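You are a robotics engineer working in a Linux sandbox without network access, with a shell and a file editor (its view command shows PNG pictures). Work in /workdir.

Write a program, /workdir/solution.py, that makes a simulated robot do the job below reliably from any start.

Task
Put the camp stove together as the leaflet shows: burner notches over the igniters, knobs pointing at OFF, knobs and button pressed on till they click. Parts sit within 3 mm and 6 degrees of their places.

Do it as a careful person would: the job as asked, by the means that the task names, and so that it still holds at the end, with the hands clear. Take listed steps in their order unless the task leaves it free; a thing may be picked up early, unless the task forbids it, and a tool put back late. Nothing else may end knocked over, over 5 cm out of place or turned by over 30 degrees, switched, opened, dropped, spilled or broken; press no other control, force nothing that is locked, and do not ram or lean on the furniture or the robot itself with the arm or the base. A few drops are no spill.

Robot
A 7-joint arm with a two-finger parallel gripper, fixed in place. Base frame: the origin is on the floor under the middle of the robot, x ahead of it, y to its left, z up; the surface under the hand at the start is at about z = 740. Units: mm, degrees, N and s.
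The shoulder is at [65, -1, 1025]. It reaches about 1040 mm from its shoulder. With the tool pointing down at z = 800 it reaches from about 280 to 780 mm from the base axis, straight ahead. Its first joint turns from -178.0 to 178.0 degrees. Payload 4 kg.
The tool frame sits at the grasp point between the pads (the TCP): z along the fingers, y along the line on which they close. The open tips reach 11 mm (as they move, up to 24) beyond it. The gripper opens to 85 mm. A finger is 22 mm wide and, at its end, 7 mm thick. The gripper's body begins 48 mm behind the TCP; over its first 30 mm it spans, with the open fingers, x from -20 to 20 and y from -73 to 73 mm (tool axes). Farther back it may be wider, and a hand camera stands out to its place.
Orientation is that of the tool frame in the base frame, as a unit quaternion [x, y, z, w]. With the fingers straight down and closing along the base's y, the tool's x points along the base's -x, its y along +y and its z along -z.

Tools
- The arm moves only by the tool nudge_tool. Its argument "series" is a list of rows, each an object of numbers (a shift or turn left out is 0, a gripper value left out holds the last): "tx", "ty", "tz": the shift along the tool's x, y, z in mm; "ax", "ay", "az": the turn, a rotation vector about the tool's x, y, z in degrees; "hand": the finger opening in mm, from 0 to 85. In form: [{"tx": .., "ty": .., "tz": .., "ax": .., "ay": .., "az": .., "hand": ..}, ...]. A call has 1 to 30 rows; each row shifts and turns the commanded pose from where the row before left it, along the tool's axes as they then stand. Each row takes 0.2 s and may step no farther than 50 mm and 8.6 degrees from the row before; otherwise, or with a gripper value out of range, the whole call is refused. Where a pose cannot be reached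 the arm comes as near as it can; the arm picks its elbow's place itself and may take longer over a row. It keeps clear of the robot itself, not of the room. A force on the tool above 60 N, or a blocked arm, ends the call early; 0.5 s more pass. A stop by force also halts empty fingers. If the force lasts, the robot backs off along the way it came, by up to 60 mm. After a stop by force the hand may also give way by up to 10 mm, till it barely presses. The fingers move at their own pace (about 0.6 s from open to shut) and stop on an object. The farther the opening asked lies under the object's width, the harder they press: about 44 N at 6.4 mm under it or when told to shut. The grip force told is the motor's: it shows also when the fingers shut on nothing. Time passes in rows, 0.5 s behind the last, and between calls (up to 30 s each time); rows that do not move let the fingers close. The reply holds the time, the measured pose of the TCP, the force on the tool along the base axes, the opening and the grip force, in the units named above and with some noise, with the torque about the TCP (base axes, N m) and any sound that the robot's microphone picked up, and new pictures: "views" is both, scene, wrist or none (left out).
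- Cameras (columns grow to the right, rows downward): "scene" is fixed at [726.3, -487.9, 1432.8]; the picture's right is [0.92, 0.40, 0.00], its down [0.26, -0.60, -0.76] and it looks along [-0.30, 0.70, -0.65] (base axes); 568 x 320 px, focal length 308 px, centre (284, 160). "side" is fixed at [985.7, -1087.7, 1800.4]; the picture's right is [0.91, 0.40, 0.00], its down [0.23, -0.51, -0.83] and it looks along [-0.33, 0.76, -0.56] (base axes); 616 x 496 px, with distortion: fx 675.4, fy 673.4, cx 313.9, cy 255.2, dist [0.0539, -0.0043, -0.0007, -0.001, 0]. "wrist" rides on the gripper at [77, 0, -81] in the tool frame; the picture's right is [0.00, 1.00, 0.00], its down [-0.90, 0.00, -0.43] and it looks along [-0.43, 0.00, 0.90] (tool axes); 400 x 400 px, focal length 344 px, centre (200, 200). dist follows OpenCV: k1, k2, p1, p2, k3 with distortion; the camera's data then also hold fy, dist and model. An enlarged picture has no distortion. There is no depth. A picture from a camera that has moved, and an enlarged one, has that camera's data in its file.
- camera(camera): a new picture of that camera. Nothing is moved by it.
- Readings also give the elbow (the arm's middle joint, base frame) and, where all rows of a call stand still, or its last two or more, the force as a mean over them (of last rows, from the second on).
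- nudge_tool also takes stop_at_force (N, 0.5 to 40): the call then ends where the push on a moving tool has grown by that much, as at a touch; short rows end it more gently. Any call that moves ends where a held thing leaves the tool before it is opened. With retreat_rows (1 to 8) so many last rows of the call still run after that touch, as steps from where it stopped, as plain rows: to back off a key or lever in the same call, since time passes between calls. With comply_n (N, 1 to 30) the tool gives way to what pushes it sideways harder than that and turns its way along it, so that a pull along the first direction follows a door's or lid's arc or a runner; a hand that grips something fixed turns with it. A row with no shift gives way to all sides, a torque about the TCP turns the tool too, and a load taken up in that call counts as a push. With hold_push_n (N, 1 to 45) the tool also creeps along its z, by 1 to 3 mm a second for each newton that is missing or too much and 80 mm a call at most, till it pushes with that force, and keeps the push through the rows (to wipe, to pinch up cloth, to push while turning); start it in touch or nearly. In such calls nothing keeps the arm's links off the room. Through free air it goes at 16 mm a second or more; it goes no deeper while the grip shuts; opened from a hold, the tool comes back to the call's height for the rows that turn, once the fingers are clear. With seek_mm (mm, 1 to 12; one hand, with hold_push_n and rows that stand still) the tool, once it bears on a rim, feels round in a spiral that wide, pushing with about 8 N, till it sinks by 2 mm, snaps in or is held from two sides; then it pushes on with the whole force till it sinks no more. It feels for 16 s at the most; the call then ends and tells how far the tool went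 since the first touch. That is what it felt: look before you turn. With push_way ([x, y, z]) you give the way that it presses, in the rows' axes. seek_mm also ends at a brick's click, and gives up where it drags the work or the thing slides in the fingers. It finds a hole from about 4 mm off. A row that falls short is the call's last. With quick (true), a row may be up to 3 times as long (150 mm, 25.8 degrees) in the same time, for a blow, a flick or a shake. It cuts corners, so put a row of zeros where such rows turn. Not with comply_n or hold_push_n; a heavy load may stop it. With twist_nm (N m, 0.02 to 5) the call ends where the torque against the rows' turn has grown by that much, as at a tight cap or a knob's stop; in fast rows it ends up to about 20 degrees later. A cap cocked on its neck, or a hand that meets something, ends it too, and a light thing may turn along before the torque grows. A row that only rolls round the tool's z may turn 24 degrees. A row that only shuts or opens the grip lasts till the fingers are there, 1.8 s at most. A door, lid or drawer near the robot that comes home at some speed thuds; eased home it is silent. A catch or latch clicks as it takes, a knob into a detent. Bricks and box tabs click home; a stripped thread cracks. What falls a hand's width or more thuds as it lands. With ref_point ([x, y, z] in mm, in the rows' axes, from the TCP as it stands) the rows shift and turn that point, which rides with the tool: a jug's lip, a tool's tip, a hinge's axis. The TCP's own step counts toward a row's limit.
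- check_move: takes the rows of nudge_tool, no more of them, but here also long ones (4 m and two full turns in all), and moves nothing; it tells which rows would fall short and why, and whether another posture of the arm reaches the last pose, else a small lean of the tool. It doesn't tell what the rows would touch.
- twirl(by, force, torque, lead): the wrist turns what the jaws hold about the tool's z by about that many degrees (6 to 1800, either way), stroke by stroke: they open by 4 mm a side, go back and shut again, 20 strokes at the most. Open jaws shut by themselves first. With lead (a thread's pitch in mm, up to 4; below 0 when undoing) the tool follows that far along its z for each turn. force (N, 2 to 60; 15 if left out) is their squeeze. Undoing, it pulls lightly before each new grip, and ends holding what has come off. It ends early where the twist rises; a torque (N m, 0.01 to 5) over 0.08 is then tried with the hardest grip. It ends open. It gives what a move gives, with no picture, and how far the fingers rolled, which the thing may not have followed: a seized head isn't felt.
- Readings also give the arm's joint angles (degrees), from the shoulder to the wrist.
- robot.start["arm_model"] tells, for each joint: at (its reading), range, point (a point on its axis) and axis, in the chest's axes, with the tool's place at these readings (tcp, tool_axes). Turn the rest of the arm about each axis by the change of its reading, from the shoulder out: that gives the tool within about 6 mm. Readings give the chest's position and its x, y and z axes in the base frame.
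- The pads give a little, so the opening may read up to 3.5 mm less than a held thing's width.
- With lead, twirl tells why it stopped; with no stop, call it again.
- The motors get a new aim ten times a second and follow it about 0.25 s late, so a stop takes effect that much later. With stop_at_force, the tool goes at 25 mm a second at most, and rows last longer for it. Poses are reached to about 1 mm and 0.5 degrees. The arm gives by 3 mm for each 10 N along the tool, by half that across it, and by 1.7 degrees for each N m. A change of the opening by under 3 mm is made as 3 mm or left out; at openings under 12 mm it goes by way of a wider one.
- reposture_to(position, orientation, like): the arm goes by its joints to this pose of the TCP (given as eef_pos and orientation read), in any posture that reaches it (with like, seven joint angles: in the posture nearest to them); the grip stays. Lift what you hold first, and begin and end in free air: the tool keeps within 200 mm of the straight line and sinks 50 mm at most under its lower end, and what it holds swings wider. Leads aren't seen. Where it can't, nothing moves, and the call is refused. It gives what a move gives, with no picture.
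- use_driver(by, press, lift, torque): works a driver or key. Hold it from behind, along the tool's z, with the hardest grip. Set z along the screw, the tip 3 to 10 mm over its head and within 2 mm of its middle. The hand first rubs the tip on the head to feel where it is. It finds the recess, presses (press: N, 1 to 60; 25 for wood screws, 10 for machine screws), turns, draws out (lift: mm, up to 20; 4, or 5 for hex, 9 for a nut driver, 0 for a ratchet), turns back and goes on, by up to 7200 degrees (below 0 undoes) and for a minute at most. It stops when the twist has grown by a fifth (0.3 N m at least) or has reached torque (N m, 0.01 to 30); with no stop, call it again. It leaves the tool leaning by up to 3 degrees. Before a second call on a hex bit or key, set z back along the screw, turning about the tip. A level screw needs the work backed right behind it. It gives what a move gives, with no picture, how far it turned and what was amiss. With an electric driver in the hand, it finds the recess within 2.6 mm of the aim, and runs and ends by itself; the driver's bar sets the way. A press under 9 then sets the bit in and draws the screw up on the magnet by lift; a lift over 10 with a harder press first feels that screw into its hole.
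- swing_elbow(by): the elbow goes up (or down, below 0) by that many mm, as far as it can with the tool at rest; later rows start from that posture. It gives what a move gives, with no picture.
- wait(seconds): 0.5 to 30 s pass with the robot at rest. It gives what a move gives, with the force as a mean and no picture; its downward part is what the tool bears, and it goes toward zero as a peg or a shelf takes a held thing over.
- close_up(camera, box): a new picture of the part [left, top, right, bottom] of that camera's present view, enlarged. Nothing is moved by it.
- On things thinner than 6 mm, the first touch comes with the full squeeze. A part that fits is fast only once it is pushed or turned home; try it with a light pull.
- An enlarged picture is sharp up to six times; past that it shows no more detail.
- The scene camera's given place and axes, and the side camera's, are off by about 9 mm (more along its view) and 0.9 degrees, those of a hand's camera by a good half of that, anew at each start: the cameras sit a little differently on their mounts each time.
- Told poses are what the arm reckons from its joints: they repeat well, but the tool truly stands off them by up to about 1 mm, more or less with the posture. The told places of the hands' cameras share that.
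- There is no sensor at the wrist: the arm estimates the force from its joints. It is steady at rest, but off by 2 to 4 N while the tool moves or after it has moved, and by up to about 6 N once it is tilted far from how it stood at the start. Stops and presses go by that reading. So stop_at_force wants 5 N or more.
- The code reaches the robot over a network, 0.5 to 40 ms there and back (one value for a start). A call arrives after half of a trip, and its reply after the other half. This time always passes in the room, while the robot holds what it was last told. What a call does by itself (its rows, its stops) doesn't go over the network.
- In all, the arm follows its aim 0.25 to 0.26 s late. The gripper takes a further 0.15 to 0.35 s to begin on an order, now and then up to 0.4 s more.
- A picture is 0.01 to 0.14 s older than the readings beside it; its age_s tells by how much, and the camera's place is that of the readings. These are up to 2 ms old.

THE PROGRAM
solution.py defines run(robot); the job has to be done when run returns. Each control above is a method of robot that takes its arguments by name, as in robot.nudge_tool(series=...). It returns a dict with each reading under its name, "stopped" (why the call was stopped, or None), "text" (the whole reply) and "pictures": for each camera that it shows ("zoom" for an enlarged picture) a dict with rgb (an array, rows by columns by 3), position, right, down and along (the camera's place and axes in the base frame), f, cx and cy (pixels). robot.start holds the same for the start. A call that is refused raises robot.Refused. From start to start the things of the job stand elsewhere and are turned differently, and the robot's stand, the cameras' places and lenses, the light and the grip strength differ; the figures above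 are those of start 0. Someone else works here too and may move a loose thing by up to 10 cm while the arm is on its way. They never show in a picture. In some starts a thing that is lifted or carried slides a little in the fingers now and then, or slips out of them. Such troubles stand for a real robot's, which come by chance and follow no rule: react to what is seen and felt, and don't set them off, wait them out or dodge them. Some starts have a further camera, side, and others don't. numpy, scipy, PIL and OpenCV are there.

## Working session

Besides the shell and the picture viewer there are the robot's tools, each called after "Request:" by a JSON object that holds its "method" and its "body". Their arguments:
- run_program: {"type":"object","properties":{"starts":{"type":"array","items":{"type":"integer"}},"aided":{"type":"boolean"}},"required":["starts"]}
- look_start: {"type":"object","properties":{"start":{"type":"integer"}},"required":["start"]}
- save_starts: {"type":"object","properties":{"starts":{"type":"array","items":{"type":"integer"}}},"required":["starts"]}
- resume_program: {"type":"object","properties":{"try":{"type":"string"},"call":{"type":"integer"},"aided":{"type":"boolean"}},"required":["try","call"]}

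Start 0 reads:
clock: 0.0
eef_pos: [91.7, 364.8, 1099.2]
orientation: [0.0, 1.0, -0.001, -0.001]
ft_force: [0.0, 0.0, 0.0]
moment: [0.0, 0.0, 0.0]
gripper_width: 85.3
gripper_force: 0.1
joint angles: [83.3, 7.4, -1.7, 88.7, 0.2, 84.0, 95.0]
elbow: [71.9, 52.9, 1442.0]
chest position: [-0.1, 0.0, 1024.6]
chest axes: [[1.0, 0.0002, 0.0], [-0.0002, 1.0, 0.0], [0.0, 0.0, 1.0]]
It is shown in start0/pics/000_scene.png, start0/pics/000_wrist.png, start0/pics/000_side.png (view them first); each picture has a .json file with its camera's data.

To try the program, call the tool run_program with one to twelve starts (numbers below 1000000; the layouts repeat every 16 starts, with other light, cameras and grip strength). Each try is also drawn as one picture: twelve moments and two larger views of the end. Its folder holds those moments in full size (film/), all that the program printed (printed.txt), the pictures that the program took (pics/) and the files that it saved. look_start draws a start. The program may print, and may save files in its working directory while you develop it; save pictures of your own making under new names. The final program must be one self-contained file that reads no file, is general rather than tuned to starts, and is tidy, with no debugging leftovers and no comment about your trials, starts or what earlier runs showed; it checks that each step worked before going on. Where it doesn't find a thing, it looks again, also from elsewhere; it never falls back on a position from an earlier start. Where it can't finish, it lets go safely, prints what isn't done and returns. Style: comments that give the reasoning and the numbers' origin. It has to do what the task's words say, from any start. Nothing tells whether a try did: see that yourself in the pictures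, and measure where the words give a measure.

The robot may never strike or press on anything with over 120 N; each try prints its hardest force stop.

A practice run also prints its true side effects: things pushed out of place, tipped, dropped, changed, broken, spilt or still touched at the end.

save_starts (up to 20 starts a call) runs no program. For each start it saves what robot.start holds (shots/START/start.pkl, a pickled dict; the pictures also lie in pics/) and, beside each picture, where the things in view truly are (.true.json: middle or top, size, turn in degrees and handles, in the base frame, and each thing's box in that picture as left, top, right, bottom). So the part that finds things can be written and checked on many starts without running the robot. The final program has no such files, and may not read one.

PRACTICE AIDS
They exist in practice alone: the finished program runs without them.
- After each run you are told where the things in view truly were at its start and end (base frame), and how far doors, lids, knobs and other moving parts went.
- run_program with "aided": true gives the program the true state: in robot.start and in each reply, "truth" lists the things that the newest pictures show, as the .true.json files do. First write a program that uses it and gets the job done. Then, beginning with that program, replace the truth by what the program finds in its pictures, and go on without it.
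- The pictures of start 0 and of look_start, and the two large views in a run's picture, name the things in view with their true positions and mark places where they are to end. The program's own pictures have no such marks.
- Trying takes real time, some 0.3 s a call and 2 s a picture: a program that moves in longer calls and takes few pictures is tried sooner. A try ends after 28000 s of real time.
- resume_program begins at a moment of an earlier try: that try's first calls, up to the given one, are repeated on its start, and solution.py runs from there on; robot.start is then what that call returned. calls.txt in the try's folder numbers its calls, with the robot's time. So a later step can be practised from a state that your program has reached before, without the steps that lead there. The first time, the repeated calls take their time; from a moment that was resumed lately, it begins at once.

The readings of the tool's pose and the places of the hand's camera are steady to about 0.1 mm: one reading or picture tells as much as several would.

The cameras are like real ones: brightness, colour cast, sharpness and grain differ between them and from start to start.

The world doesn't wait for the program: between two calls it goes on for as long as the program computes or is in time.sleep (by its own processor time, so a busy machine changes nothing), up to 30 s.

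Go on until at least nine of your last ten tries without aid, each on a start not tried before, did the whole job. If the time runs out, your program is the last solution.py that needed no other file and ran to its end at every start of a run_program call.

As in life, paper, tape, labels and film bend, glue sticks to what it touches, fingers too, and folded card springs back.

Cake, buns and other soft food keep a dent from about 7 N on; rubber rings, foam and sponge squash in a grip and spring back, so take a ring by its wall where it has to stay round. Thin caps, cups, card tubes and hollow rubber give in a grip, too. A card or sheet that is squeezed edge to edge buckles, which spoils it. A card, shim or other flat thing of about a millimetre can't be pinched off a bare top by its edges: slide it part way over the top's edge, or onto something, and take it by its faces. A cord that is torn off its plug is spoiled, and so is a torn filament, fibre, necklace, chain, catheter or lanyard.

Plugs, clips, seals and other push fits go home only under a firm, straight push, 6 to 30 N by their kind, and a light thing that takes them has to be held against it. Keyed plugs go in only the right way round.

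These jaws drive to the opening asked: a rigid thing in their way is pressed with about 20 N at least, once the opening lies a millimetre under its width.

```bash
cd /workdir; ls -laR . | head -50; cat start0/pics/*.json; nproc; free -g; python3 -c "import cv2, scipy, numpy; print(cv2.__version__, scipy.__version__, numpy.__version__)"
```

```text
.:
total 16
drwxr-xr-x  4 agent agent 4096 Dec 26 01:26 .
drwxr-xr-x 22 root  root  4096 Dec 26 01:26 ..
drwxr-xr-x  2 agent agent 4096 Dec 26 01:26 pics
drwxr-xr-x  3 agent agent 4096 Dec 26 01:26 start0

./pics:
total 8
drwxr-xr-x 2 agent agent 4096 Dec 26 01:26 .
drwxr-xr-x 4 agent agent 4096 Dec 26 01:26 ..

./start0:
total 12
drwxr-xr-x 3 agent agent 4096 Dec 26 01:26 .
drwxr-xr-x 4 agent agent 4096 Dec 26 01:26 ..
drwxr-xr-x 2 agent agent 4096 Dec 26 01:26 pics

./start0/pics:
total 908
drwxr-xr-x 2 agent agent   4096 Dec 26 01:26 .
drwxr-xr-x 3 agent agent   4096 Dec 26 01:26 ..
-rw-r--r-- 1 agent agent    195 Jan  1  1970 000_scene.json
-rw-r--r-- 1 agent agent 288823 Jan  1  1970 000_scene.png
-rw-r--r-- 1 agent agent    276 Jan  1  1970 000_side.json
-rw-r--r-- 1 agent agent 401863 Jan  1  1970 000_side.png
-rw-r--r-- 1 agent agent    191 Jan  1  1970 000_wrist.json
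-rw-r--r-- 1 agent agent 211099 Jan  1  1970 000_wrist.png
{"position": [726.3, -487.9, 1432.8], "right": [0.9176, 0.3975, 0.0], "down": [0.2579, -0.5953, -0.761], "along": [-0.3025, 0.6983, -0.6488], "f": 308.1, "cx": 284.0, "cy": 160.0, "age_s": 0.106}{"position": [985.7, -1087.7, 1800.4], "right": [0.9148, 0.4039, 0.0], "down": [0.2268, -0.5138, -0.8274], "along": [-0.3341, 0.7569, -0.5617], "f": 675.4, "cx": 313.9, "cy": 255.2, "fy": 673.4, "dist": [0.0539, -0.0043, -0.0007, -0.001, 0], "model": "radial", "age_s": 0.113}{"position": [15.0, 365.0, 1179.6], "right": [0.0003, 1.0, -0.0007], "down": [0.9039, -0.0, 0.4278], "along": [0.4278, -0.0008, -0.9039], "f": 344.3, "cx": 200.0, "cy": 200.0, "age_s": 0.027}2
               total        used        free      shared  buff/cache   available
Mem:               3           0           3           0           0           3
Swap:              0           0           0
4.12.0 1.16.1 2.3.5
```

View /workdir/start0/pics/000_scene.png

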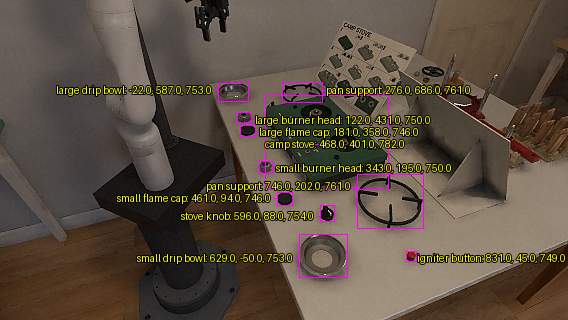

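View /workdir/start0/pics/000_wrist.png

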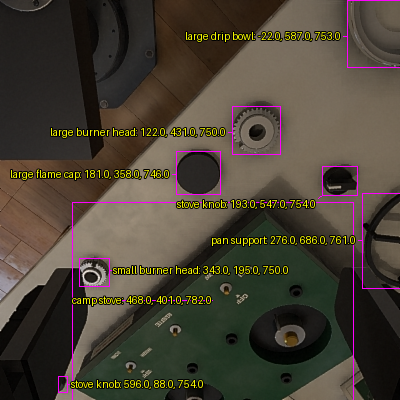

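View /workdir/start0/pics/000_side.png

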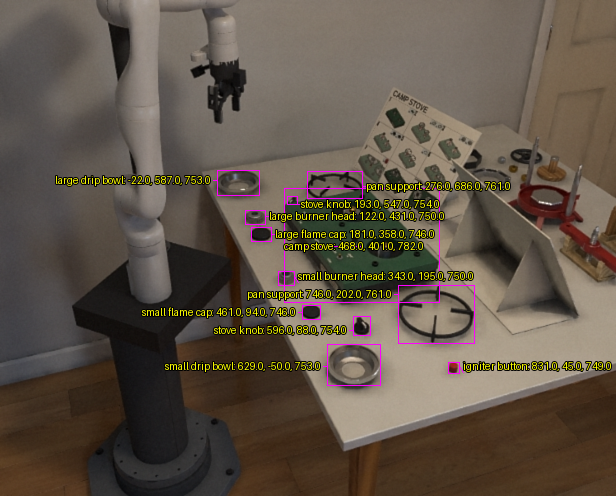

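Request:
{"method": "save_starts", "body": {"starts": [0,1,2,3,4,5,6,7,8,9,10,11,12,13,14,15]}}

```text
shots/0: start.pkl, pics/000_scene.true.json, pics/000_wrist.true.json, pics/000_side.true.json
shots/1: start.pkl, pics/000_scene.true.json, pics/000_wrist.true.json, pics/000_side.true.json
shots/2: start.pkl, pics/000_scene.true.json, pics/000_wrist.true.json, pics/000_side.true.json
shots/3: start.pkl, pics/000_scene.true.json, pics/000_wrist.true.json, pics/000_side.true.json
shots/4: start.pkl, pics/000_scene.true.json, pics/000_wrist.true.json, pics/000_side.true.json
shots/5: start.pkl, pics/000_scene.true.json, pics/000_wrist.true.json, pics/000_side.true.json
shots/6: start.pkl, pics/000_scene.true.json, pics/000_wrist.true.json, pics/000_side.true.json
shots/7: start.pkl, pics/000_scene.true.json, pics/000_wrist.true.json, pics/000_side.true.json
shots/8: start.pkl, pics/000_scene.true.json, pics/000_wrist.true.json, pics/000_side.true.json
shots/9: start.pkl, pics/000_scene.true.json, pics/000_wrist.true.json, pics/000_side.true.json
shots/10: start.pkl, pics/000_scene.true.json, pics/000_wrist.true.json, pics/000_side.true.json
shots/11: start.pkl, pics/000_scene.true.json, pics/000_wrist.true.json, pics/000_side.true.json
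shots/12: start.pkl, pics/000_scene.true.json, pics/000_wrist.true.json, pics/000_side.true.json
shots/13: start.pkl, pics/000_scene.true.json, pics/000_wrist.true.json, pics/000_side.true.json
shots/14: start.pkl, pics/000_scene.true.json, pics/000_wrist.true.json, pics/000_side.true.json
shots/15: start.pkl, pics/000_scene.true.json, pics/000_wrist.true.json, pics/000_side.true.json
```

```bash
cd /workdir; ls -R shots/0; cat shots/0/pics/000_scene.true.json; echo; python3 -c "
import pickle
d=pickle.load(open('shots/0/start.pkl','rb'))
for k,v in d.items():
    if k=='pictures':
        for c,p in v.items(): print(c,{kk:(vv if kk!='rgb' else vv.shape) for kk,vv in p.items()})
    else: print(k,v)
"
```

```text
shots/0:
pics
start.pkl

shots/0/pics:
000_scene.json
000_scene.png
000_scene.true.json
000_side.json
000_side.png
000_side.true.json
000_wrist.json
000_wrist.png
000_wrist.true.json
{"time_s": 0.0, "things": [{"name": "camp stove", "centre": [468.0, 401.0, 782.0], "size": [420.0, 287.0, 83.0], "yaw": -43.0, "tilt": 0, "foot_top_z": [740.0, 823.0], "box": [265, 95, 388, 189]}, {"name": "large drip bowl", "centre": [-22.0, 587.0, 753.0], "size": [134.0, 134.0, 27.0], "yaw": -127.0, "tilt": 0, "foot_top_z": [740.0, 767.0], "box": [218, 83, 248, 101]}, {"name": "large burner head", "centre": [122.0, 431.0, 750.0], "size": [57.0, 58.0, 20.0], "yaw": 39.0, "tilt": 0, "foot_top_z": [740.0, 760.0], "box": [237, 112, 251, 123]}, {"name": "large flame cap", "centre": [181.0, 358.0, 746.0], "size": [59.0, 59.0, 11.0], "yaw": -8.0, "tilt": 0, "foot_top_z": [740.0, 751.0], "box": [240, 125, 255, 136]}, {"name": "pan support", "centre": [276.0, 686.0, 761.0], "size": [177.0, 177.0, 41.0], "yaw": 38.0, "tilt": 0, "foot_top_z": [740.0, 781.0], "box": [282, 82, 322, 102]}, {"name":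 "small drip bowl", "centre": [629.0, -50.0, 753.0], "size": [115.0, 115.0, 27.0], "yaw": -90.0, "tilt": 0, "foot_top_z": [740.0, 767.0], "box": [299, 234, 347, 277]}, {"name": "small burner head", "centre": [343.0, 195.0, 750.0], "size": [44.0, 44.0, 20.0], "yaw": -105.0, "tilt": 0, "foot_top_z": [740.0, 760.0], "box": [259, 161, 272, 173]}, {"name": "small flame cap", "centre": [461.0, 94.0, 746.0], "size": [45.0, 45.0, 11.0], "yaw": -56.0, "tilt": 0, "foot_top_z": [740.0, 751.0], "box": [277, 192, 292, 205]}, {"name": "pan support", "centre": [746.0, 202.0, 761.0], "size": [177.0, 177.0, 41.0], "yaw": -33.0, "tilt": 0, "foot_top_z": [740.0, 781.0], "box": [357, 174, 423, 228]}, {"name": "stove knob", "centre": [193.0, 547.0, 754.0], "size": [37.0, 37.0, 27.0], "yaw": -177.0, "tilt": 0, "foot_top_z": [740.0, 767.0]}, {"name": "stove knob", "centre": [596.0, 88.0, 754.0], "size": [37.0, 37.0, 27.0], "yaw": -132.0, "tilt": 0, "foot_top_z": [740.0, 767.0], "box": [320, 205, 334, 221]}, {"name": "igniter button", "centre": [831.0, 45.0, 749.0], "size": [20.0, 20.0, 18.0], "yaw": 158.0, "tilt": 0, "foot_top_z": [740.0, 758.0], "box": [406, 251, 416, 261]}]}
stopped None
text clock: 0.0
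eef_pos: [91.7, 364.8, 1099.2]
orientation: [0.0, 1.0, -0.001, -0.001]
ft_force: [0.0, 0.0, 0.0]
moment: [0.0, 0.0, 0.0]
gripper_width: 85.3
gripper_force: 0.1
joint angles: [83.3, 7.4, -1.7, 88.7, 0.2, 84.0, 95.0]
elbow: [71.9, 52.9, 1442.0]
chest position: [-0.1, 0.0, 1024.6]
chest axes: [[1.0, 0.0002, 0.0], [-0.0002, 1.0, 0.0], [0.0, 0.0, 1.0]]
clock 0.0
eef_pos [91.7, 364.8, 1099.2]
orientation [0.0, 1.0, -0.001, -0.001]
ft_force [0.0, 0.0, 0.0]
moment [0.0, 0.0, 0.0]
gripper_width 85.3
gripper_force 0.1
joint angles [83.3, 7.4, -1.7, 88.7, 0.2, 84.0, 95.0]
elbow [71.9, 52.9, 1442.0]
chest position [-0.1, 0.0, 1024.6]
chest axes [[1.0, 0.0002, 0.0], [-0.0002, 1.0, 0.0], [0.0, 0.0, 1.0]]
scene {'position': array([ 726.3, -487.9, 1432.8]), 'right': array([0.9176, 0.3975, 0.    ]), 'down': array([ 0.2579, -0.5953, -0.761 ]), 'along': array([-0.3025,  0.6983, -0.6488]), 'f': 308.1, 'cx': 284.0, 'cy': 160.0, 'age_s': 0.106, 'rgb': (320, 568, 3)}
wrist {'position': array([  15. ,  365. , 1179.6]), 'right': array([ 3.e-04,  1.e+00, -7.e-04]), 'down': array([ 0.9039, -0.    ,  0.4278]), 'along': array([ 4.278e-01, -8.000e-04, -9.039e-01]), 'f': 344.3, 'cx': 200.0, 'cy': 200.0, 'age_s': 0.027, 'rgb': (400, 400, 3)}
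side {'position': array([  985.7, -1087.7,  1800.4]), 'right': array([0.9148, 0.4039, 0.    ]), 'down': array([ 0.2268, -0.5138, -0.8274]), 'along': array([-0.3341,  0.7569, -0.5617]), 'f': 675.4, 'cx': 313.9, 'cy': 255.2, 'fy': 673.4, 'dist': array([ 0.0539, -0.0043, -0.0007, -0.001 ,  0.    ]), 'model': 'radial', 'age_s': 0.113, 'rgb': (496, 616, 3)}
arm_model {'at': [83.26, 7.44, -1.74, 88.66, 0.16, 83.97, 94.96], 'range': [[-175.0, 175.0], [-126.0, 126.0], [-175.0, 175.0], [2.0, 145.0], [-175.0, 175.0], [-117.0, 117.0], [-175.0, 175.0]], 'point': [[60.0, 0.0, -128.4], [65.3, -0.6, 0.0], [74.9, 25.7, 208.6], [71.7, 53.3, 417.2], [83.4, 260.3, 395.1], [92.4, 365.2, 383.9], [92.0, 365.1, 216.4]], 'axis': [[0.0, 0.0, 1.0], [-0.9931, 0.1174, 0.0], [-0.0152, -0.1285, -0.9916], [-0.9962, 0.0875, 0.0039], [-0.0866, -0.9906, 0.1062], [-0.9962, 0.0872, 0.0011], [0.0012, 0.001, 1.0]], 'slides': [False, False, False, False, False, False, False], 'tcp': [91.8, 364.9, 74.4], 'tool_axes': [[-1.0, 0.0007, 0.0012], [0.0007, 1.0, -0.001], [-0.0012, -0.001, -1.0]]}
```

```bash
cd /workdir; python3 -c "
import pickle,json,numpy as np
for s in range(16):
    d=pickle.load(open(f'shots/{s}/start.pkl','rb'))
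    print('==',s,d['eef_pos'],d['orientation'],d['joint angles'],d['chest position'],d['chest axes'][0])
    for c,p in d['pictures'].items(): print('  ',c,p['position'],p['along'],p['f'],p['rgb'].shape,p.get('dist'))
    T={}
    for c in d['pictures']:
        for t in json.load(open(f'shots/{s}/pics/000_{c}.true.json'))['things']:
            T[(t['name'],tuple(t['centre']))]=t
    for t in T.values(): print('      ',t['name'],t['centre'],t['size'],t['yaw'],t['tilt'],t['foot_top_z'], 'r=%.0f'%np.hypot(*t['centre'][:2]))
"
```

```text
== 0 [91.7, 364.8, 1099.2] [0.0, 1.0, -0.001, -0.001] [83.3, 7.4, -1.7, 88.7, 0.2, 84.0, 95.0] [-0.1, 0.0, 1024.6] [1.0, 0.0002, 0.0]
   scene [ 726.3 -487.9 1432.8] [-0.3025  0.6983 -0.6488] 308.1 (320, 568, 3) None
   wrist [  15.   365.  1179.6] [ 4.278e-01 -8.000e-04 -9.039e-01] 344.3 (400, 400, 3) None
   side [  985.7 -1087.7  1800.4] [-0.3341  0.7569 -0.5617] 675.4 (496, 616, 3) [ 0.0539 -0.0043 -0.0007 -0.001   0.    ]
       camp stove [468.0, 401.0, 782.0] [420.0, 287.0, 83.0] -43.0 0 [740.0, 823.0] r=616
       large drip bowl [-22.0, 587.0, 753.0] [134.0, 134.0, 27.0] -127.0 0 [740.0, 767.0] r=587
       large burner head [122.0, 431.0, 750.0] [57.0, 58.0, 20.0] 39.0 0 [740.0, 760.0] r=448
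       large flame cap [181.0, 358.0, 746.0] [59.0, 59.0, 11.0] -8.0 0 [740.0, 751.0] r=401
       pan support [276.0, 686.0, 761.0] [177.0, 177.0, 41.0] 38.0 0 [740.0, 781.0] r=739
       small drip bowl [629.0, -50.0, 753.0] [115.0, 115.0, 27.0] -90.0 0 [740.0, 767.0] r=631
       small burner head [343.0, 195.0, 750.0] [44.0, 44.0, 20.0] -105.0 0 [740.0, 760.0] r=395
       small flame cap [461.0, 94.0, 746.0] [45.0, 45.0, 11.0] -56.0 0 [740.0, 751.0] r=470
       pan support [746.0, 202.0, 761.0] [177.0, 177.0, 41.0] -33.0 0 [740.0, 781.0] r=773
       stove knob [193.0, 547.0, 754.0] [37.0, 37.0, 27.0] -177.0 0 [740.0, 767.0] r=580
       stove knob [596.0, 88.0, 754.0] [37.0, 37.0, 27.0] -132.0 0 [740.0, 767.0] r=602
       igniter button [831.0, 45.0, 749.0] [20.0, 20.0, 18.0] 158.0 0 [740.0, 758.0] r=832
== 1 [191.4, 323.8, 1106.8] [0.0, 1.0, 0.0, 0.0] [67.6, 5.0, -0.1, 90.1, 0.0, 84.9, 112.3] [0.0, 0.1, 1024.7] [1.0, 0.0002, 0.0]
   scene [ 652.8 -280.9 1638. ] [-0.292   0.547  -0.7845] 287.8 (320, 568, 3) None
   wrist [ 114.7  324.  1187.3] [ 4.292e-01 -8.000e-04 -9.032e-01] 344.3 (400, 400, 3) None
   side [ 407.5 -725.1 2321.7] [ 0.0066  0.5952 -0.8036] 675.4 (496, 616, 3) [ 0.0539 -0.0043 -0.0007 -0.001   0.    ]
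       camp stove [410.0, 497.0, 782.0] [420.0, 287.0, 83.0] -47.0 0 [740.0, 823.0] r=644
       large drip bowl [-117.0, 651.0, 753.0] [134.0, 134.0, 27.0] -137.0 0 [740.0, 767.0] r=661
       large burner head [166.0, 426.0, 750.0] [57.0, 58.0, 20.0] -163.0 0 [740.0, 760.0] r=457
       large flame cap [45.0, 500.0, 746.0] [59.0, 59.0, 11.0] 110.0 0 [740.0, 751.0] r=502
       pan support [147.0, 761.0, 761.0] [177.0, 177.0, 41.0] -57.0 0 [740.0, 781.0] r=775
       small drip bowl [508.0, 54.0, 753.0] [115.0, 115.0, 27.0] -86.0 0 [740.0, 767.0] r=511
       small burner head [737.0, 66.0, 750.0] [44.0, 44.0, 20.0] -19.0 0 [740.0, 760.0] r=740
       small flame cap [410.0, 224.0, 746.0] [45.0, 45.0, 11.0] 147.0 0 [740.0, 751.0] r=467
       pan support [704.0, 271.0, 761.0] [177.0, 177.0, 41.0] -35.0 0 [740.0, 781.0] r=754
       stove knob [37.0, 644.0, 754.0] [37.0, 37.0, 27.0] 68.0 0 [740.0, 767.0] r=645
       stove knob [521.0, 213.0, 754.0] [37.0, 37.0, 27.0] 148.0 0 [740.0, 767.0] r=563
       igniter button [614.0, -30.0, 749.0] [20.0, 20.0, 18.0] -1.0 0 [740.0, 758.0] r=615
== 2 [131.7, 353.5, 1083.2] [0.0, 1.0, 0.002, 0.0] [77.7, 6.7, -0.8, 92.4, 0.1, 80.6, 101.6] [-0.0, -0.0, 1024.9] [1.0, 0.0002, 0.0]
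   scene [ 366.8 -502.2 1498.3] [ 0.0326  0.7565 -0.6532] 352.2 (320, 568, 3) None
   wrist [  54.3  353.  1164. ] [ 0.4314  0.0028 -0.9022] 344.3 (400, 400, 3) None
   side [  384.8 -1550.1  2179.3] [ 3.000e-04  8.166e-01 -5.772e-01] 675.4 (496, 616, 3) [ 0.0539 -0.0043 -0.0007 -0.001   0.    ]
       camp stove [435.0, 445.0, 782.0] [420.0, 287.0, 83.0] -50.0 0 [740.0, 823.0] r=622
       large drip bowl [-51.0, 625.0, 753.0] [134.0, 134.0, 27.0] 152.0 0 [740.0, 767.0] r=627
       large burner head [91.0, 451.0, 750.0] [57.0, 58.0, 20.0] 36.0 0 [740.0, 760.0] r=460
       large flame cap [185.0, 577.0, 746.0] [59.0, 59.0, 11.0] -42.0 0 [740.0, 751.0] r=606
       pan support [164.0, 777.0, 761.0] [177.0, 177.0, 41.0] 49.0 0 [740.0, 781.0] r=794
       small drip bowl [597.0, -17.0, 753.0] [115.0, 115.0, 27.0] -49.0 0 [740.0, 767.0] r=597
       small burner head [433.0, 146.0, 750.0] [44.0, 44.0, 20.0] -17.0 0 [740.0, 760.0] r=457
       small flame cap [320.0, 228.0, 746.0] [45.0, 45.0, 11.0] 180.0 0 [740.0, 751.0] r=393
       pan support [754.0, 206.0, 761.0] [177.0, 177.0, 41.0] 21.0 0 [740.0, 781.0] r=782
       stove knob [93.0, 556.0, 754.0] [37.0, 37.0, 27.0] -13.0 0 [740.0, 767.0] r=564
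       stove knob [679.0, 44.0, 754.0] [37.0, 37.0, 27.0] -44.0 0 [740.0, 767.0] r=680
       igniter button [720.0, -29.0, 749.0] [20.0, 20.0, 18.0] 48.0 0 [740.0, 758.0] r=721
== 3 [467.5, 276.7, 1055.1] [-0.002, 1.0, 0.0, 0.001] [25.1, 26.3, -14.9, 71.6, 6.6, 82.8, 140.9] [0.2, -0.1, 1024.9] [1.0, 0.0002, 0.0]
   scene [ 725.7 -444.1 1500.5] [-0.2759  0.6703 -0.6889] 327.6 (320, 568, 3) None
   wrist [ 390.6  276.6 1135.3] [ 0.4304  0.0021 -0.9027] 344.3 (400, 400, 3) None
   side [1082.2  328.5 1705.5] [-0.5826  0.0497 -0.8112] 482.8 (496, 616, 3) [ 0.0539 -0.0043 -0.0007 -0.001   0.    ]
       camp stove [494.0, 423.0, 782.0] [420.0, 287.0, 83.0] -45.0 0 [740.0, 823.0] r=650
       large drip bowl [55.0, 620.0, 753.0] [134.0, 134.0, 27.0] 8.0 0 [740.0, 767.0] r=622
       large burner head [195.0, 401.0, 750.0] [57.0, 58.0, 20.0] -29.0 0 [740.0, 760.0] r=446
       large flame cap [167.0, 518.0, 746.0] [59.0, 59.0, 11.0] -57.0 0 [740.0, 751.0] r=544
       pan support [321.0, 724.0, 761.0] [177.0, 177.0, 41.0] 152.0 0 [740.0, 781.0] r=792
       small drip bowl [626.0, 16.0, 753.0] [115.0, 115.0, 27.0] 52.0 0 [740.0, 767.0] r=626
       small burner head [523.0, 84.0, 750.0] [44.0, 44.0, 20.0] 115.0 0 [740.0, 760.0] r=530
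       small flame cap [286.0, 353.0, 746.0] [45.0, 45.0, 11.0] 167.0 0 [740.0, 751.0] r=454
       pan support [781.0, 237.0, 761.0] [177.0, 177.0, 41.0] -33.0 0 [740.0, 781.0] r=816
       stove knob [254.0, 548.0, 754.0] [37.0, 37.0, 27.0] -56.0 0 [740.0, 767.0] r=604
       stove knob [632.0, 177.0, 754.0] [37.0, 37.0, 27.0] -87.0 0 [740.0, 767.0] r=656
       igniter button [823.0, -12.0, 749.0] [20.0, 20.0, 18.0] 117.0 0 [740.0, 758.0] r=823
== 4 [90.6, 450.6, 1065.3] [0.0, 1.0, 0.001, 0.0] [89.4, 19.4, 5.1, 79.2, -1.8, 81.4, 95.7] [0.0, 0.0, 1024.8] [1.0, 0.0002, 0.0]
   scene [ 495.6 -460.9 1530.3] [-0.0137  0.7315 -0.6817] 337.6 (320, 568, 3) None
   wrist [  13.8  450.5 1145.9] [ 4.301e-01  4.000e-04 -9.028e-01] 344.3 (400, 400, 3) None
   side [ 500.9 -718.5 2328.5] [-0.0292  0.5841 -0.8112] 675.4 (496, 616, 3) [ 0.0539 -0.0043 -0.0007 -0.001   0.    ]
       camp stove [600.0, 427.0, 782.0] [420.0, 287.0, 83.0] -39.0 0 [740.0, 823.0] r=736
       large drip bowl [93.0, 614.0, 753.0] [134.0, 134.0, 27.0] 134.0 0 [740.0, 767.0] r=621
       large burner head [291.0, 366.0, 750.0] [57.0, 58.0, 20.0] 136.0 0 [740.0, 760.0] r=468
       large flame cap [266.0, 581.0, 746.0] [59.0, 59.0, 11.0] 74.0 0 [740.0, 751.0] r=639
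       pan support [340.0, 737.0, 761.0] [177.0, 177.0, 41.0] -48.0 0 [740.0, 781.0] r=812
       small drip bowl [682.0, 0.0, 753.0] [115.0, 115.0, 27.0] 133.0 0 [740.0, 767.0] r=682
       small burner head [537.0, 91.0, 750.0] [44.0, 44.0, 20.0] 23.0 0 [740.0, 760.0] r=545
       small flame cap [444.0, 237.0, 746.0] [45.0, 45.0, 11.0] 116.0 0 [740.0, 751.0] r=503
       pan support [881.0, 202.0, 761.0] [177.0, 177.0, 41.0] 136.0 0 [740.0, 781.0] r=904
       stove knob [195.0, 690.0, 754.0] [37.0, 37.0, 27.0] 108.0 0 [740.0, 767.0] r=717
       stove knob [753.0, 99.0, 754.0] [37.0, 37.0, 27.0] -86.0 0 [740.0, 767.0] r=759
       igniter button [808.0, -52.0, 749.0] [20.0, 20.0, 18.0] -59.0 0 [740.0, 758.0] r=810
== 5 [456.1, -58.6, 1065.5] [0.002, 1.0, 0.0, 0.001] [118.7, -43.9, 79.7, 90.1, 43.5, 96.9, 143.6] [0.1, -0.1, 1024.8] [1.0, -0.0004, 0.0]
   scene [ -189.9 -1018.1  1657.8] [ 0.4524  0.6307 -0.6305] 439.6 (320, 568, 3) None
   wrist [ 379.   -58.4 1146. ] [ 0.4322 -0.0017 -0.9018] 344.3 (400, 400, 3) None
   side [ 325.5 -691.1 1715.7] [ 0.0715  0.5009 -0.8625] 449.8 (496, 616, 3) [ 0.0539 -0.0043 -0.0007 -0.001   0.    ]
       camp stove [542.0, -53.0, 782.0] [420.0, 287.0, 83.0] -89.0 0 [740.0, 823.0] r=545
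       large drip bowl [412.0, 435.0, 753.0] [134.0, 134.0, 27.0] 3.0 0 [740.0, 767.0] r=599
       large burner head [368.0, 231.0, 750.0] [57.0, 58.0, 20.0] -106.0 0 [740.0, 760.0] r=434
       large flame cap [343.0, 64.0, 746.0] [59.0, 59.0, 11.0] 100.0 0 [740.0, 751.0] r=349
       pan support [628.0, 293.0, 761.0] [177.0, 177.0, 41.0] -109.0 0 [740.0, 781.0] r=693
       small drip bowl [355.0, -496.0, 753.0] [115.0, 115.0, 27.0] -115.0 0 [740.0, 767.0] r=610
       small burner head [340.0, -151.0, 750.0] [44.0, 44.0, 20.0] -30.0 0 [740.0, 760.0] r=372
       small flame cap [334.0, -65.0, 746.0] [45.0, 45.0, 11.0] 19.0 0 [740.0, 751.0] r=340
       pan support [616.0, -430.0, 761.0] [177.0, 177.0, 41.0] -83.0 0 [740.0, 781.0] r=751
       stove knob [474.0, 223.0, 754.0] [37.0, 37.0, 27.0] -51.0 0 [740.0, 767.0] r=524
       stove knob [452.0, -345.0, 754.0] [37.0, 37.0, 27.0] -127.0 0 [740.0, 767.0] r=569
       igniter button [489.0, -490.0, 749.0] [20.0, 20.0, 18.0] -177.0 0 [740.0, 758.0] r=692
== 6 [308.6, 343.1, 1081.1] [0.0, 1.0, -0.001, 0.0] [53.0, 15.5, -1.3, 81.7, 0.4, 82.8, 125.7] [-0.0, 0.1, 1024.9] [1.0, 0.0002, 0.0]
   scene [ 691.6 -481.9 1634.2] [-0.1728  0.6456 -0.7439] 354.6 (320, 568, 3) None
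   wrist [ 231.6  343.4 1161.6] [ 0.4309 -0.002  -0.9024] 344.3 (400, 400, 3) None
   side [  835.8 -1018.4  2137.9] [-0.1874  0.6857 -0.7034] 675.4 (496, 616, 3) [ 0.0539 -0.0043 -0.0007 -0.001   0.    ]
       camp stove [537.0, 358.0, 782.0] [420.0, 287.0, 83.0] -45.0 0 [740.0, 823.0] r=645
       large drip bowl [63.0, 484.0, 753.0] [134.0, 134.0, 27.0] -136.0 0 [740.0, 767.0] r=488
       large burner head [306.0, 278.0, 750.0] [57.0, 58.0, 20.0] 107.0 0 [740.0, 760.0] r=413
       large flame cap [166.0, 588.0, 746.0] [59.0, 59.0, 11.0] 54.0 0 [740.0, 751.0] r=611
       pan support [295.0, 681.0, 761.0] [177.0, 177.0, 41.0] 42.0 0 [740.0, 781.0] r=742
       small drip bowl [621.0, -16.0, 753.0] [115.0, 115.0, 27.0] 141.0 0 [740.0, 767.0] r=621
       small burner head [451.0, 176.0, 750.0] [44.0, 44.0, 20.0] 156.0 0 [740.0, 760.0] r=484
       small flame cap [499.0, 121.0, 746.0] [45.0, 45.0, 11.0] -159.0 0 [740.0, 751.0] r=513
       pan support [903.0, 61.0, 761.0] [177.0, 177.0, 41.0] -47.0 0 [740.0, 781.0] r=905
       stove knob [254.0, 439.0, 754.0] [37.0, 37.0, 27.0] 132.0 0 [740.0, 767.0] r=507
       stove knob [759.0, 102.0, 754.0] [37.0, 37.0, 27.0] 115.0 0 [740.0, 767.0] r=766
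       igniter button [774.0, 11.0, 749.0] [20.0, 20.0, 18.0] -152.0 0 [740.0, 758.0] r=774
== 7 [454.6, 72.4, 1026.4] [-0.001, 1.0, 0.0, 0.0] [-33.2, 25.9, -64.0, 92.5, 23.8, 76.6, 145.9] [-0.1, 0.0, 1024.8] [1.0, 0.0002, 0.0]
   scene [ 729.4 -741.5 1609.9] [-0.2264  0.7844 -0.5774] 439.6 (320, 568, 3) None
   wrist [ 377.7   72.2 1106.8] [ 4.306e-01 -8.000e-04 -9.026e-01] 344.3 (400, 400, 3) None
   side [1425.8  672.7 1795.3] [-0.7221 -0.1528 -0.6747] 654.3 (496, 616, 3) [ 0.0539 -0.0043 -0.0007 -0.001   0.    ]
       camp stove [490.0, 491.0, 782.0] [420.0, 287.0, 83.0] -46.0 0 [740.0, 823.0] r=694
       large drip bowl [76.0, 679.0, 753.0] [134.0, 134.0, 27.0] -41.0 0 [740.0, 767.0] r=683
       large burner head [152.0, 499.0, 750.0] [57.0, 58.0, 20.0] 156.0 0 [740.0, 760.0] r=522
       large flame cap [260.0, 375.0, 746.0] [59.0, 59.0, 11.0] 24.0 0 [740.0, 751.0] r=456
       pan support [275.0, 761.0, 761.0] [177.0, 177.0, 41.0] -54.0 0 [740.0, 781.0] r=809
       small drip bowl [580.0, 58.0, 753.0] [115.0, 115.0, 27.0] -25.0 0 [740.0, 767.0] r=583
       small burner head [494.0, 140.0, 750.0] [44.0, 44.0, 20.0] 85.0 0 [740.0, 760.0] r=513
       small flame cap [391.0, 283.0, 746.0] [45.0, 45.0, 11.0] -100.0 0 [740.0, 751.0] r=483
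       pan support [791.0, 260.0, 761.0] [177.0, 177.0, 41.0] -54.0 0 [740.0, 781.0] r=833
       stove knob [209.0, 602.0, 754.0] [37.0, 37.0, 27.0] 117.0 0 [740.0, 767.0] r=637
       stove knob [604.0, 193.0, 754.0] [37.0, 37.0, 27.0] -111.0 0 [740.0, 767.0] r=634
       igniter button [834.0, 98.0, 749.0] [20.0, 20.0, 18.0] 37.0 0 [740.0, 758.0] r=840
== 8 [329.8, 260.4, 1095.7] [-0.001, 1.0, 0.0, 0.0] [39.5, 8.7, -5.1, 87.8, 0.8, 83.5, 135.4] [-0.1, -0.1, 1024.8] [1.0, 0.0002, 0.0]
   scene [ 830.2 -336.9 1566.3] [-0.3196  0.5859 -0.7447] 284.8 (320, 568, 3) None
   wrist [ 253.1  260.3 1176.1] [ 4.306e-01  7.000e-04 -9.026e-01] 344.3 (400, 400, 3) None
   side [1119.3 -863.7 2014.9] [-0.3519  0.6533 -0.6703] 675.4 (496, 616, 3) [ 0.0539 -0.0043 -0.0007 -0.001   0.    ]
       camp stove [529.0, 464.0, 782.0] [420.0, 287.0, 83.0] 132.0 0 [740.0, 823.0] r=704
       large drip bowl [57.0, 682.0, 753.0] [134.0, 134.0, 27.0] -148.0 0 [740.0, 767.0] r=684
       large burner head [211.0, 476.0, 750.0] [57.0, 58.0, 20.0] -71.0 0 [740.0, 760.0] r=521
       large flame cap [273.0, 580.0, 746.0] [59.0, 59.0, 11.0] -49.0 0 [740.0, 751.0] r=641
       pan support [289.0, 787.0, 761.0] [177.0, 177.0, 41.0] 43.0 0 [740.0, 781.0] r=838
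       small drip bowl [757.0, -4.0, 753.0] [115.0, 115.0, 27.0] -132.0 0 [740.0, 767.0] r=757
       small burner head [343.0, 321.0, 750.0] [44.0, 44.0, 20.0] 179.0 0 [740.0, 760.0] r=470
       small flame cap [427.0, 252.0, 746.0] [45.0, 45.0, 11.0] 29.0 0 [740.0, 751.0] r=496
       pan support [877.0, 213.0, 761.0] [177.0, 177.0, 41.0] 51.0 0 [740.0, 781.0] r=902
       stove knob [200.0, 628.0, 754.0] [37.0, 37.0, 27.0] 2.0 0 [740.0, 767.0] r=659
       stove knob [662.0, 184.0, 754.0] [37.0, 37.0, 27.0] 58.0 0 [740.0, 767.0] r=687
       igniter button [684.0, 61.0, 749.0] [20.0, 20.0, 18.0] 118.0 0 [740.0, 758.0] r=687
== 9 [413.6, 201.8, 1021.7] [0.001, 1.0, 0.0, 0.0] [4.7, 18.1, -33.4, 92.6, 10.3, 72.3, 140.0] [-0.0, -0.1, 1024.7] [1.0, 0.0002, 0.0]
   scene [ 868.9 -313.2 1594.4] [-0.3244  0.5709 -0.7542] 282.8 (320, 568, 3) None
   wrist [ 336.8  201.8 1102.4] [ 4.306e-01  6.000e-04 -9.026e-01] 344.3 (400, 400, 3) None
   side [-289.5  295.6 1594.5] [ 0.6491  0.1163 -0.7518] 536.4 (496, 616, 3) [ 0.0539 -0.0043 -0.0007 -0.001   0.    ]
       camp stove [565.0, 425.0, 782.0] [420.0, 287.0, 83.0] -43.0 0 [740.0, 823.0] r=707
       large drip bowl [46.0, 622.0, 753.0] [134.0, 134.0, 27.0] 133.0 0 [740.0, 767.0] r=624
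       large burner head [233.0, 498.0, 750.0] [57.0, 58.0, 20.0] 1.0 0 [740.0, 760.0] r=550
       large flame cap [306.0, 567.0, 746.0] [59.0, 59.0, 11.0] -74.0 0 [740.0, 751.0] r=644
       pan support [386.0, 731.0, 761.0] [177.0, 177.0, 41.0] -58.0 0 [740.0, 781.0] r=827
       small drip bowl [728.0, 11.0, 753.0] [115.0, 115.0, 27.0] -47.0 0 [740.0, 767.0] r=728
       small burner head [364.0, 339.0, 750.0] [44.0, 44.0, 20.0] -45.0 0 [740.0, 760.0] r=497
       small flame cap [891.0, 33.0, 746.0] [45.0, 45.0, 11.0] -94.0 0 [740.0, 751.0] r=892
       pan support [913.0, 219.0, 761.0] [177.0, 177.0, 41.0] 140.0 0 [740.0, 781.0] r=939
       stove knob [176.0, 645.0, 754.0] [37.0, 37.0, 27.0] -30.0 0 [740.0, 767.0] r=669
       stove knob [686.0, 183.0, 754.0] [37.0, 37.0, 27.0] 45.0 0 [740.0, 767.0] r=710
       igniter button [686.0, 101.0, 749.0] [20.0, 20.0, 18.0] -62.0 0 [740.0, 758.0] r=693
== 10 [449.1, 31.8, 1099.8] [0.001, 1.0, 0.0, 0.001] [-45.7, 33.3, -88.2, 83.2, 33.5, 94.7, 140.9] [-0.1, -0.1, 1024.7] [1.0, 0.0, 0.0]
   scene [1059.9  -42.5 1710.6] [-0.5161  0.2062 -0.8314] 294.7 (320, 568, 3) None
   wrist [ 372.2   31.8 1180.2] [ 0.4312 -0.002  -0.9023] 344.3 (400, 400, 3) None
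   side [  881.8 -1018.9  2107.8] [-0.2321  0.6722 -0.703 ] 675.4 (496, 616, 3) [ 0.0539 -0.0043 -0.0007 -0.001   0.    ]
       camp stove [547.0, 345.0, 782.0] [420.0, 287.0, 83.0] -43.0 0 [740.0, 823.0] r=647
       large drip bowl [40.0, 511.0, 753.0] [134.0, 134.0, 27.0] 5.0 0 [740.0, 767.0] r=513
       large burner head [138.0, 344.0, 750.0] [57.0, 58.0, 20.0] 93.0 0 [740.0, 760.0] r=371
       large flame cap [214.0, 440.0, 746.0] [59.0, 59.0, 11.0] -15.0 0 [740.0, 751.0] r=489
       pan support [293.0, 676.0, 761.0] [177.0, 177.0, 41.0] -57.0 0 [740.0, 781.0] r=737
       small drip bowl [675.0, -106.0, 753.0] [115.0, 115.0, 27.0] -32.0 0 [740.0, 767.0] r=683
       small burner head [549.0, 7.0, 750.0] [44.0, 44.0, 20.0] -115.0 0 [740.0, 760.0] r=549
       small flame cap [460.0, 141.0, 746.0] [45.0, 45.0, 11.0] 35.0 0 [740.0, 751.0] r=481
       pan support [826.0, 125.0, 761.0] [177.0, 177.0, 41.0] -40.0 0 [740.0, 781.0] r=835
       stove knob [204.0, 554.0, 754.0] [37.0, 37.0, 27.0] -16.0 0 [740.0, 767.0] r=590
       stove knob [711.0, 41.0, 754.0] [37.0, 37.0, 27.0] -104.0 0 [740.0, 767.0] r=712
       igniter button [851.0, -80.0, 749.0] [20.0, 20.0, 18.0] 83.0 0 [740.0, 758.0] r=855
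== 11 [300.8, 302.2, 1044.4] [0.001, 1.0, -0.001, 0.0] [52.0, 11.4, 0.8, 94.0, -0.1, 74.7, 128.8] [-0.0, -0.0, 1024.9] [1.0, 0.0002, 0.0]
   scene [  704.3 -1025.6  1844.9] [-0.1903  0.7976 -0.5723] 439.6 (320, 568, 3) None
   wrist [ 223.7  302.2 1124.9] [ 0.4293 -0.0024 -0.9032] 344.3 (400, 400, 3) None
   side [ 548.3 -401.3 1459.9] [-0.1662  0.7428 -0.6485] 510.7 (496, 616, 3) [ 0.0539 -0.0043 -0.0007 -0.001   0.    ]
       camp stove [471.0, 556.0, 782.0] [420.0, 287.0, 83.0] -43.0 0 [740.0, 823.0] r=729
       large drip bowl [-28.0, 724.0, 753.0] [134.0, 134.0, 27.0] 8.0 0 [740.0, 767.0] r=725
       large burner head [238.0, 490.0, 750.0] [57.0, 58.0, 20.0] 68.0 0 [740.0, 760.0] r=545
       large flame cap [145.0, 578.0, 746.0] [59.0, 59.0, 11.0] -64.0 0 [740.0, 751.0] r=596
       pan support [245.0, 856.0, 761.0] [177.0, 177.0, 41.0] 62.0 0 [740.0, 781.0] r=890
       small drip bowl [608.0, 81.0, 753.0] [115.0, 115.0, 27.0] -46.0 0 [740.0, 767.0] r=613
       small burner head [284.0, 363.0, 750.0] [44.0, 44.0, 20.0] -44.0 0 [740.0, 760.0] r=461
       small flame cap [435.0, 248.0, 746.0] [45.0, 45.0, 11.0] 58.0 0 [740.0, 751.0] r=501
       pan support [752.0, 294.0, 761.0] [177.0, 177.0, 41.0] -30.0 0 [740.0, 781.0] r=807
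       stove knob [207.0, 677.0, 754.0] [37.0, 37.0, 27.0] 15.0 0 [740.0, 767.0] r=708
       stove knob [495.0, 218.0, 754.0] [37.0, 37.0, 27.0] -146.0 0 [740.0, 767.0] r=541
       igniter button [736.0, 107.0, 749.0] [20.0, 20.0, 18.0] -112.0 0 [740.0, 758.0] r=744
== 12 [41.5, 373.9, 1113.9] [0.0, 1.0, 0.0, 0.0] [91.4, 8.3, -1.4, 84.9, 0.2, 86.8, 87.2] [0.0, 0.1, 1024.9] [1.0, 0.0002, 0.0]
   scene [ 720.9 -278.  1493.1] [-0.351   0.6315 -0.6914] 313.6 (320, 568, 3) None
   wrist [ -35.4  373.8 1194.1] [ 0.4307  0.0011 -0.9025] 344.3 (400, 400, 3) None
   side [ 865.3 -551.  2263. ] [-0.2792  0.5234 -0.805 ] 675.4 (496, 616, 3) [ 0.0539 -0.0043 -0.0007 -0.001   0.    ]
       camp stove [444.0, 487.0, 782.0] [420.0, 287.0, 83.0] -44.0 0 [740.0, 823.0] r=659
       large drip bowl [-25.0, 706.0, 753.0] [134.0, 134.0, 27.0] -108.0 0 [740.0, 767.0] r=706
       large burner head [156.0, 580.0, 750.0] [57.0, 58.0, 20.0] -38.0 0 [740.0, 760.0] r=601
       large flame cap [299.0, 311.0, 746.0] [59.0, 59.0, 11.0] 85.0 0 [740.0, 751.0] r=431
       pan support [229.0, 794.0, 761.0] [177.0, 177.0, 41.0] 150.0 0 [740.0, 781.0] r=826
       small drip bowl [582.0, 102.0, 753.0] [115.0, 115.0, 27.0] 134.0 0 [740.0, 767.0] r=591
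       small burner head [446.0, 183.0, 750.0] [44.0, 44.0, 20.0] -101.0 0 [740.0, 760.0] r=482
       small flame cap [543.0, 214.0, 746.0] [45.0, 45.0, 11.0] 112.0 0 [740.0, 751.0] r=584
       pan support [744.0, 289.0, 761.0] [177.0, 177.0, 41.0] 143.0 0 [740.0, 781.0] r=798
       stove knob [87.0, 632.0, 754.0] [37.0, 37.0, 27.0] -12.0 0 [740.0, 767.0] r=638
       stove knob [684.0, 145.0, 754.0] [37.0, 37.0, 27.0] 147.0 0 [740.0, 767.0] r=699
       igniter button [726.0, 113.0, 749.0] [20.0, 20.0, 18.0] -59.0 0 [740.0, 758.0] r=735
== 13 [120.6, 454.0, 1052.0] [0.0, 1.0, 0.0, 0.0] [83.3, 20.7, 1.6, 79.8, -0.6, 79.6, 98.3] [-0.1, -0.2, 1024.7] [1.0, 0.0, 0.0]
   scene [ 314.4 -138.7 1797.8] [ 0.0814  0.5023 -0.8609] 300.1 (320, 568, 3) None
   wrist [  43.8  454.1 1132.4] [ 4.301e-01 -8.000e-04 -9.029e-01] 344.3 (400, 400, 3) None
   side [1033.7  359.  1779.4] [-0.4865  0.089  -0.8691] 484.4 (496, 616, 3) [ 0.0539 -0.0043 -0.0007 -0.001   0.    ]
       camp stove [459.0, 529.0, 782.0] [420.0, 287.0, 83.0] -45.0 0 [740.0, 823.0] r=700
       large drip bowl [-13.0, 713.0, 753.0] [134.0, 134.0, 27.0] -154.0 0 [740.0, 767.0] r=713
       large burner head [151.0, 530.0, 750.0] [57.0, 58.0, 20.0] -152.0 0 [740.0, 760.0] r=551
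       large flame cap [293.0, 420.0, 746.0] [59.0, 59.0, 11.0] 45.0 0 [740.0, 751.0] r=512
       pan support [272.0, 817.0, 761.0] [177.0, 177.0, 41.0] -57.0 0 [740.0, 781.0] r=861
       small drip bowl [686.0, 47.0, 753.0] [115.0, 115.0, 27.0] -76.0 0 [740.0, 767.0] r=688
       small burner head [574.0, 288.0, 750.0] [44.0, 44.0, 20.0] -121.0 0 [740.0, 760.0] r=642
       small flame cap [398.0, 271.0, 746.0] [45.0, 45.0, 11.0] 115.0 0 [740.0, 751.0] r=482
       pan support [747.0, 346.0, 761.0] [177.0, 177.0, 41.0] -35.0 0 [740.0, 781.0] r=823
       stove knob [171.0, 698.0, 754.0] [37.0, 37.0, 27.0] 3.0 0 [740.0, 767.0] r=719
       stove knob [641.0, 243.0, 754.0] [37.0, 37.0, 27.0] 6.0 0 [740.0, 767.0] r=686
       igniter button [853.0, 153.0, 749.0] [20.0, 20.0, 18.0] -105.0 0 [740.0, 758.0] r=867
== 14 [351.0, 296.8, 1084.2] [0.0, 1.0, 0.0, 0.0] [44.3, 14.3, -1.4, 82.8, 0.4, 82.9, 134.3] [0.0, 0.1, 1024.7] [1.0, 0.0002, 0.0]
   scene [ 718.5 -345.7 1608.3] [-0.3124  0.5421 -0.7801] 298.3 (320, 568, 3) None
   wrist [ 273.9  296.8 1164.9] [ 4.317e-01  2.000e-04 -9.020e-01] 344.3 (400, 400, 3) None
   side [1086.6  131.6 1608.6] [-0.623   0.176  -0.7622] 509.9 (496, 616, 3) [ 0.0539 -0.0043 -0.0007 -0.001   0.    ]
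       camp stove [422.0, 410.0, 782.0] [420.0, 287.0, 83.0] -39.0 0 [740.0, 823.0] r=588
       large drip bowl [-45.0, 635.0, 753.0] [134.0, 134.0, 27.0] -97.0 0 [740.0, 767.0] r=637
       large burner head [106.0, 510.0, 750.0] [57.0, 58.0, 20.0] -75.0 0 [740.0, 760.0] r=521
       large flame cap [149.0, 361.0, 746.0] [59.0, 59.0, 11.0] -93.0 0 [740.0, 751.0] r=391
       pan support [216.0, 743.0, 761.0] [177.0, 177.0, 41.0] -65.0 0 [740.0, 781.0] r=774
       small drip bowl [555.0, -36.0, 753.0] [115.0, 115.0, 27.0] 130.0 0 [740.0, 767.0] r=556
       small burner head [379.0, 163.0, 750.0] [44.0, 44.0, 20.0] -54.0 0 [740.0, 760.0] r=413
       small flame cap [280.0, 244.0, 746.0] [45.0, 45.0, 11.0] -75.0 0 [740.0, 751.0] r=371
       pan support [750.0, 213.0, 761.0] [177.0, 177.0, 41.0] 23.0 0 [740.0, 781.0] r=780
       stove knob [167.0, 568.0, 754.0] [37.0, 37.0, 27.0] 31.0 0 [740.0, 767.0] r=592
       stove knob [608.0, 112.0, 754.0] [37.0, 37.0, 27.0] -105.0 0 [740.0, 767.0] r=618
       igniter button [717.0, -55.0, 749.0] [20.0, 20.0, 18.0] -1.0 0 [740.0, 758.0] r=719
== 15 [459.6, 12.3, 1079.8] [0.0, 1.0, 0.0, 0.0] [-47.0, 39.0, -92.2, 84.8, 39.2, 95.4, 138.6] [0.2, 0.1, 1025.0] [1.0, 0.0002, 0.0]
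   scene [1161.7  151.6 1646.7] [-0.5662  0.1799 -0.8044] 301.2 (320, 568, 3) None
   wrist [ 382.5   12.3 1160.4] [ 4.302e-01  7.000e-04 -9.027e-01] 344.3 (400, 400, 3) None
   side [  643.4 -1437.7  2285.5] [-0.0506  0.7695 -0.6366] 675.4 (496, 616, 3) [ 0.0539 -0.0043 -0.0007 -0.001   0.    ]
       camp stove [592.0, 446.0, 782.0] [420.0, 287.0, 83.0] -49.0 0 [740.0, 823.0] r=741
       large drip bowl [125.0, 664.0, 753.0] [134.0, 134.0, 27.0] -138.0 0 [740.0, 767.0] r=676
       large burner head [399.0, 316.0, 750.0] [57.0, 58.0, 20.0] 145.0 0 [740.0, 760.0] r=509
       large flame cap [270.0, 442.0, 746.0] [59.0, 59.0, 11.0] -55.0 0 [740.0, 751.0] r=518
       pan support [350.0, 748.0, 761.0] [177.0, 177.0, 41.0] 143.0 0 [740.0, 781.0] r=826
       small drip bowl [716.0, -12.0, 753.0] [115.0, 115.0, 27.0] -10.0 0 [740.0, 767.0] r=716
       small burner head [449.0, 250.0, 750.0] [44.0, 44.0, 20.0] -18.0 0 [740.0, 760.0] r=514
       small flame cap [676.0, 137.0, 746.0] [45.0, 45.0, 11.0] -20.0 0 [740.0, 751.0] r=690
       pan support [907.0, 162.0, 761.0] [177.0, 177.0, 41.0] 45.0 0 [740.0, 781.0] r=921
       stove knob [302.0, 575.0, 754.0] [37.0, 37.0, 27.0] -146.0 0 [740.0, 767.0] r=649
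       stove knob [740.0, 183.0, 754.0] [37.0, 37.0, 27.0] -93.0 0 [740.0, 767.0] r=762
       igniter button [813.0, 91.0, 749.0] [20.0, 20.0, 18.0] -65.0 0 [740.0, 758.0] r=818
```

```bash
cd /workdir; python3 -c "
import pickle,json,numpy as np,cv2
ims=[]
for s in range(16):
    d=pickle.load(open(f'shots/{s}/start.pkl','rb'))
    im=d['pictures']['scene']['rgb'][:,:,::-1].copy()
    im=cv2.resize(im,(568,320))
    cv2.putText(im,str(s),(5,20),0,0.7,(0,255,255),2)
    ims.append(im)
for k in range(2):
    cv2.imwrite(f'/tmp/sc{k}.png',np.vstack([np.hstack(ims[k*8+i*2:k*8+i*2+2]) for i in range(4)]))
"
```

```text
(no output)
```

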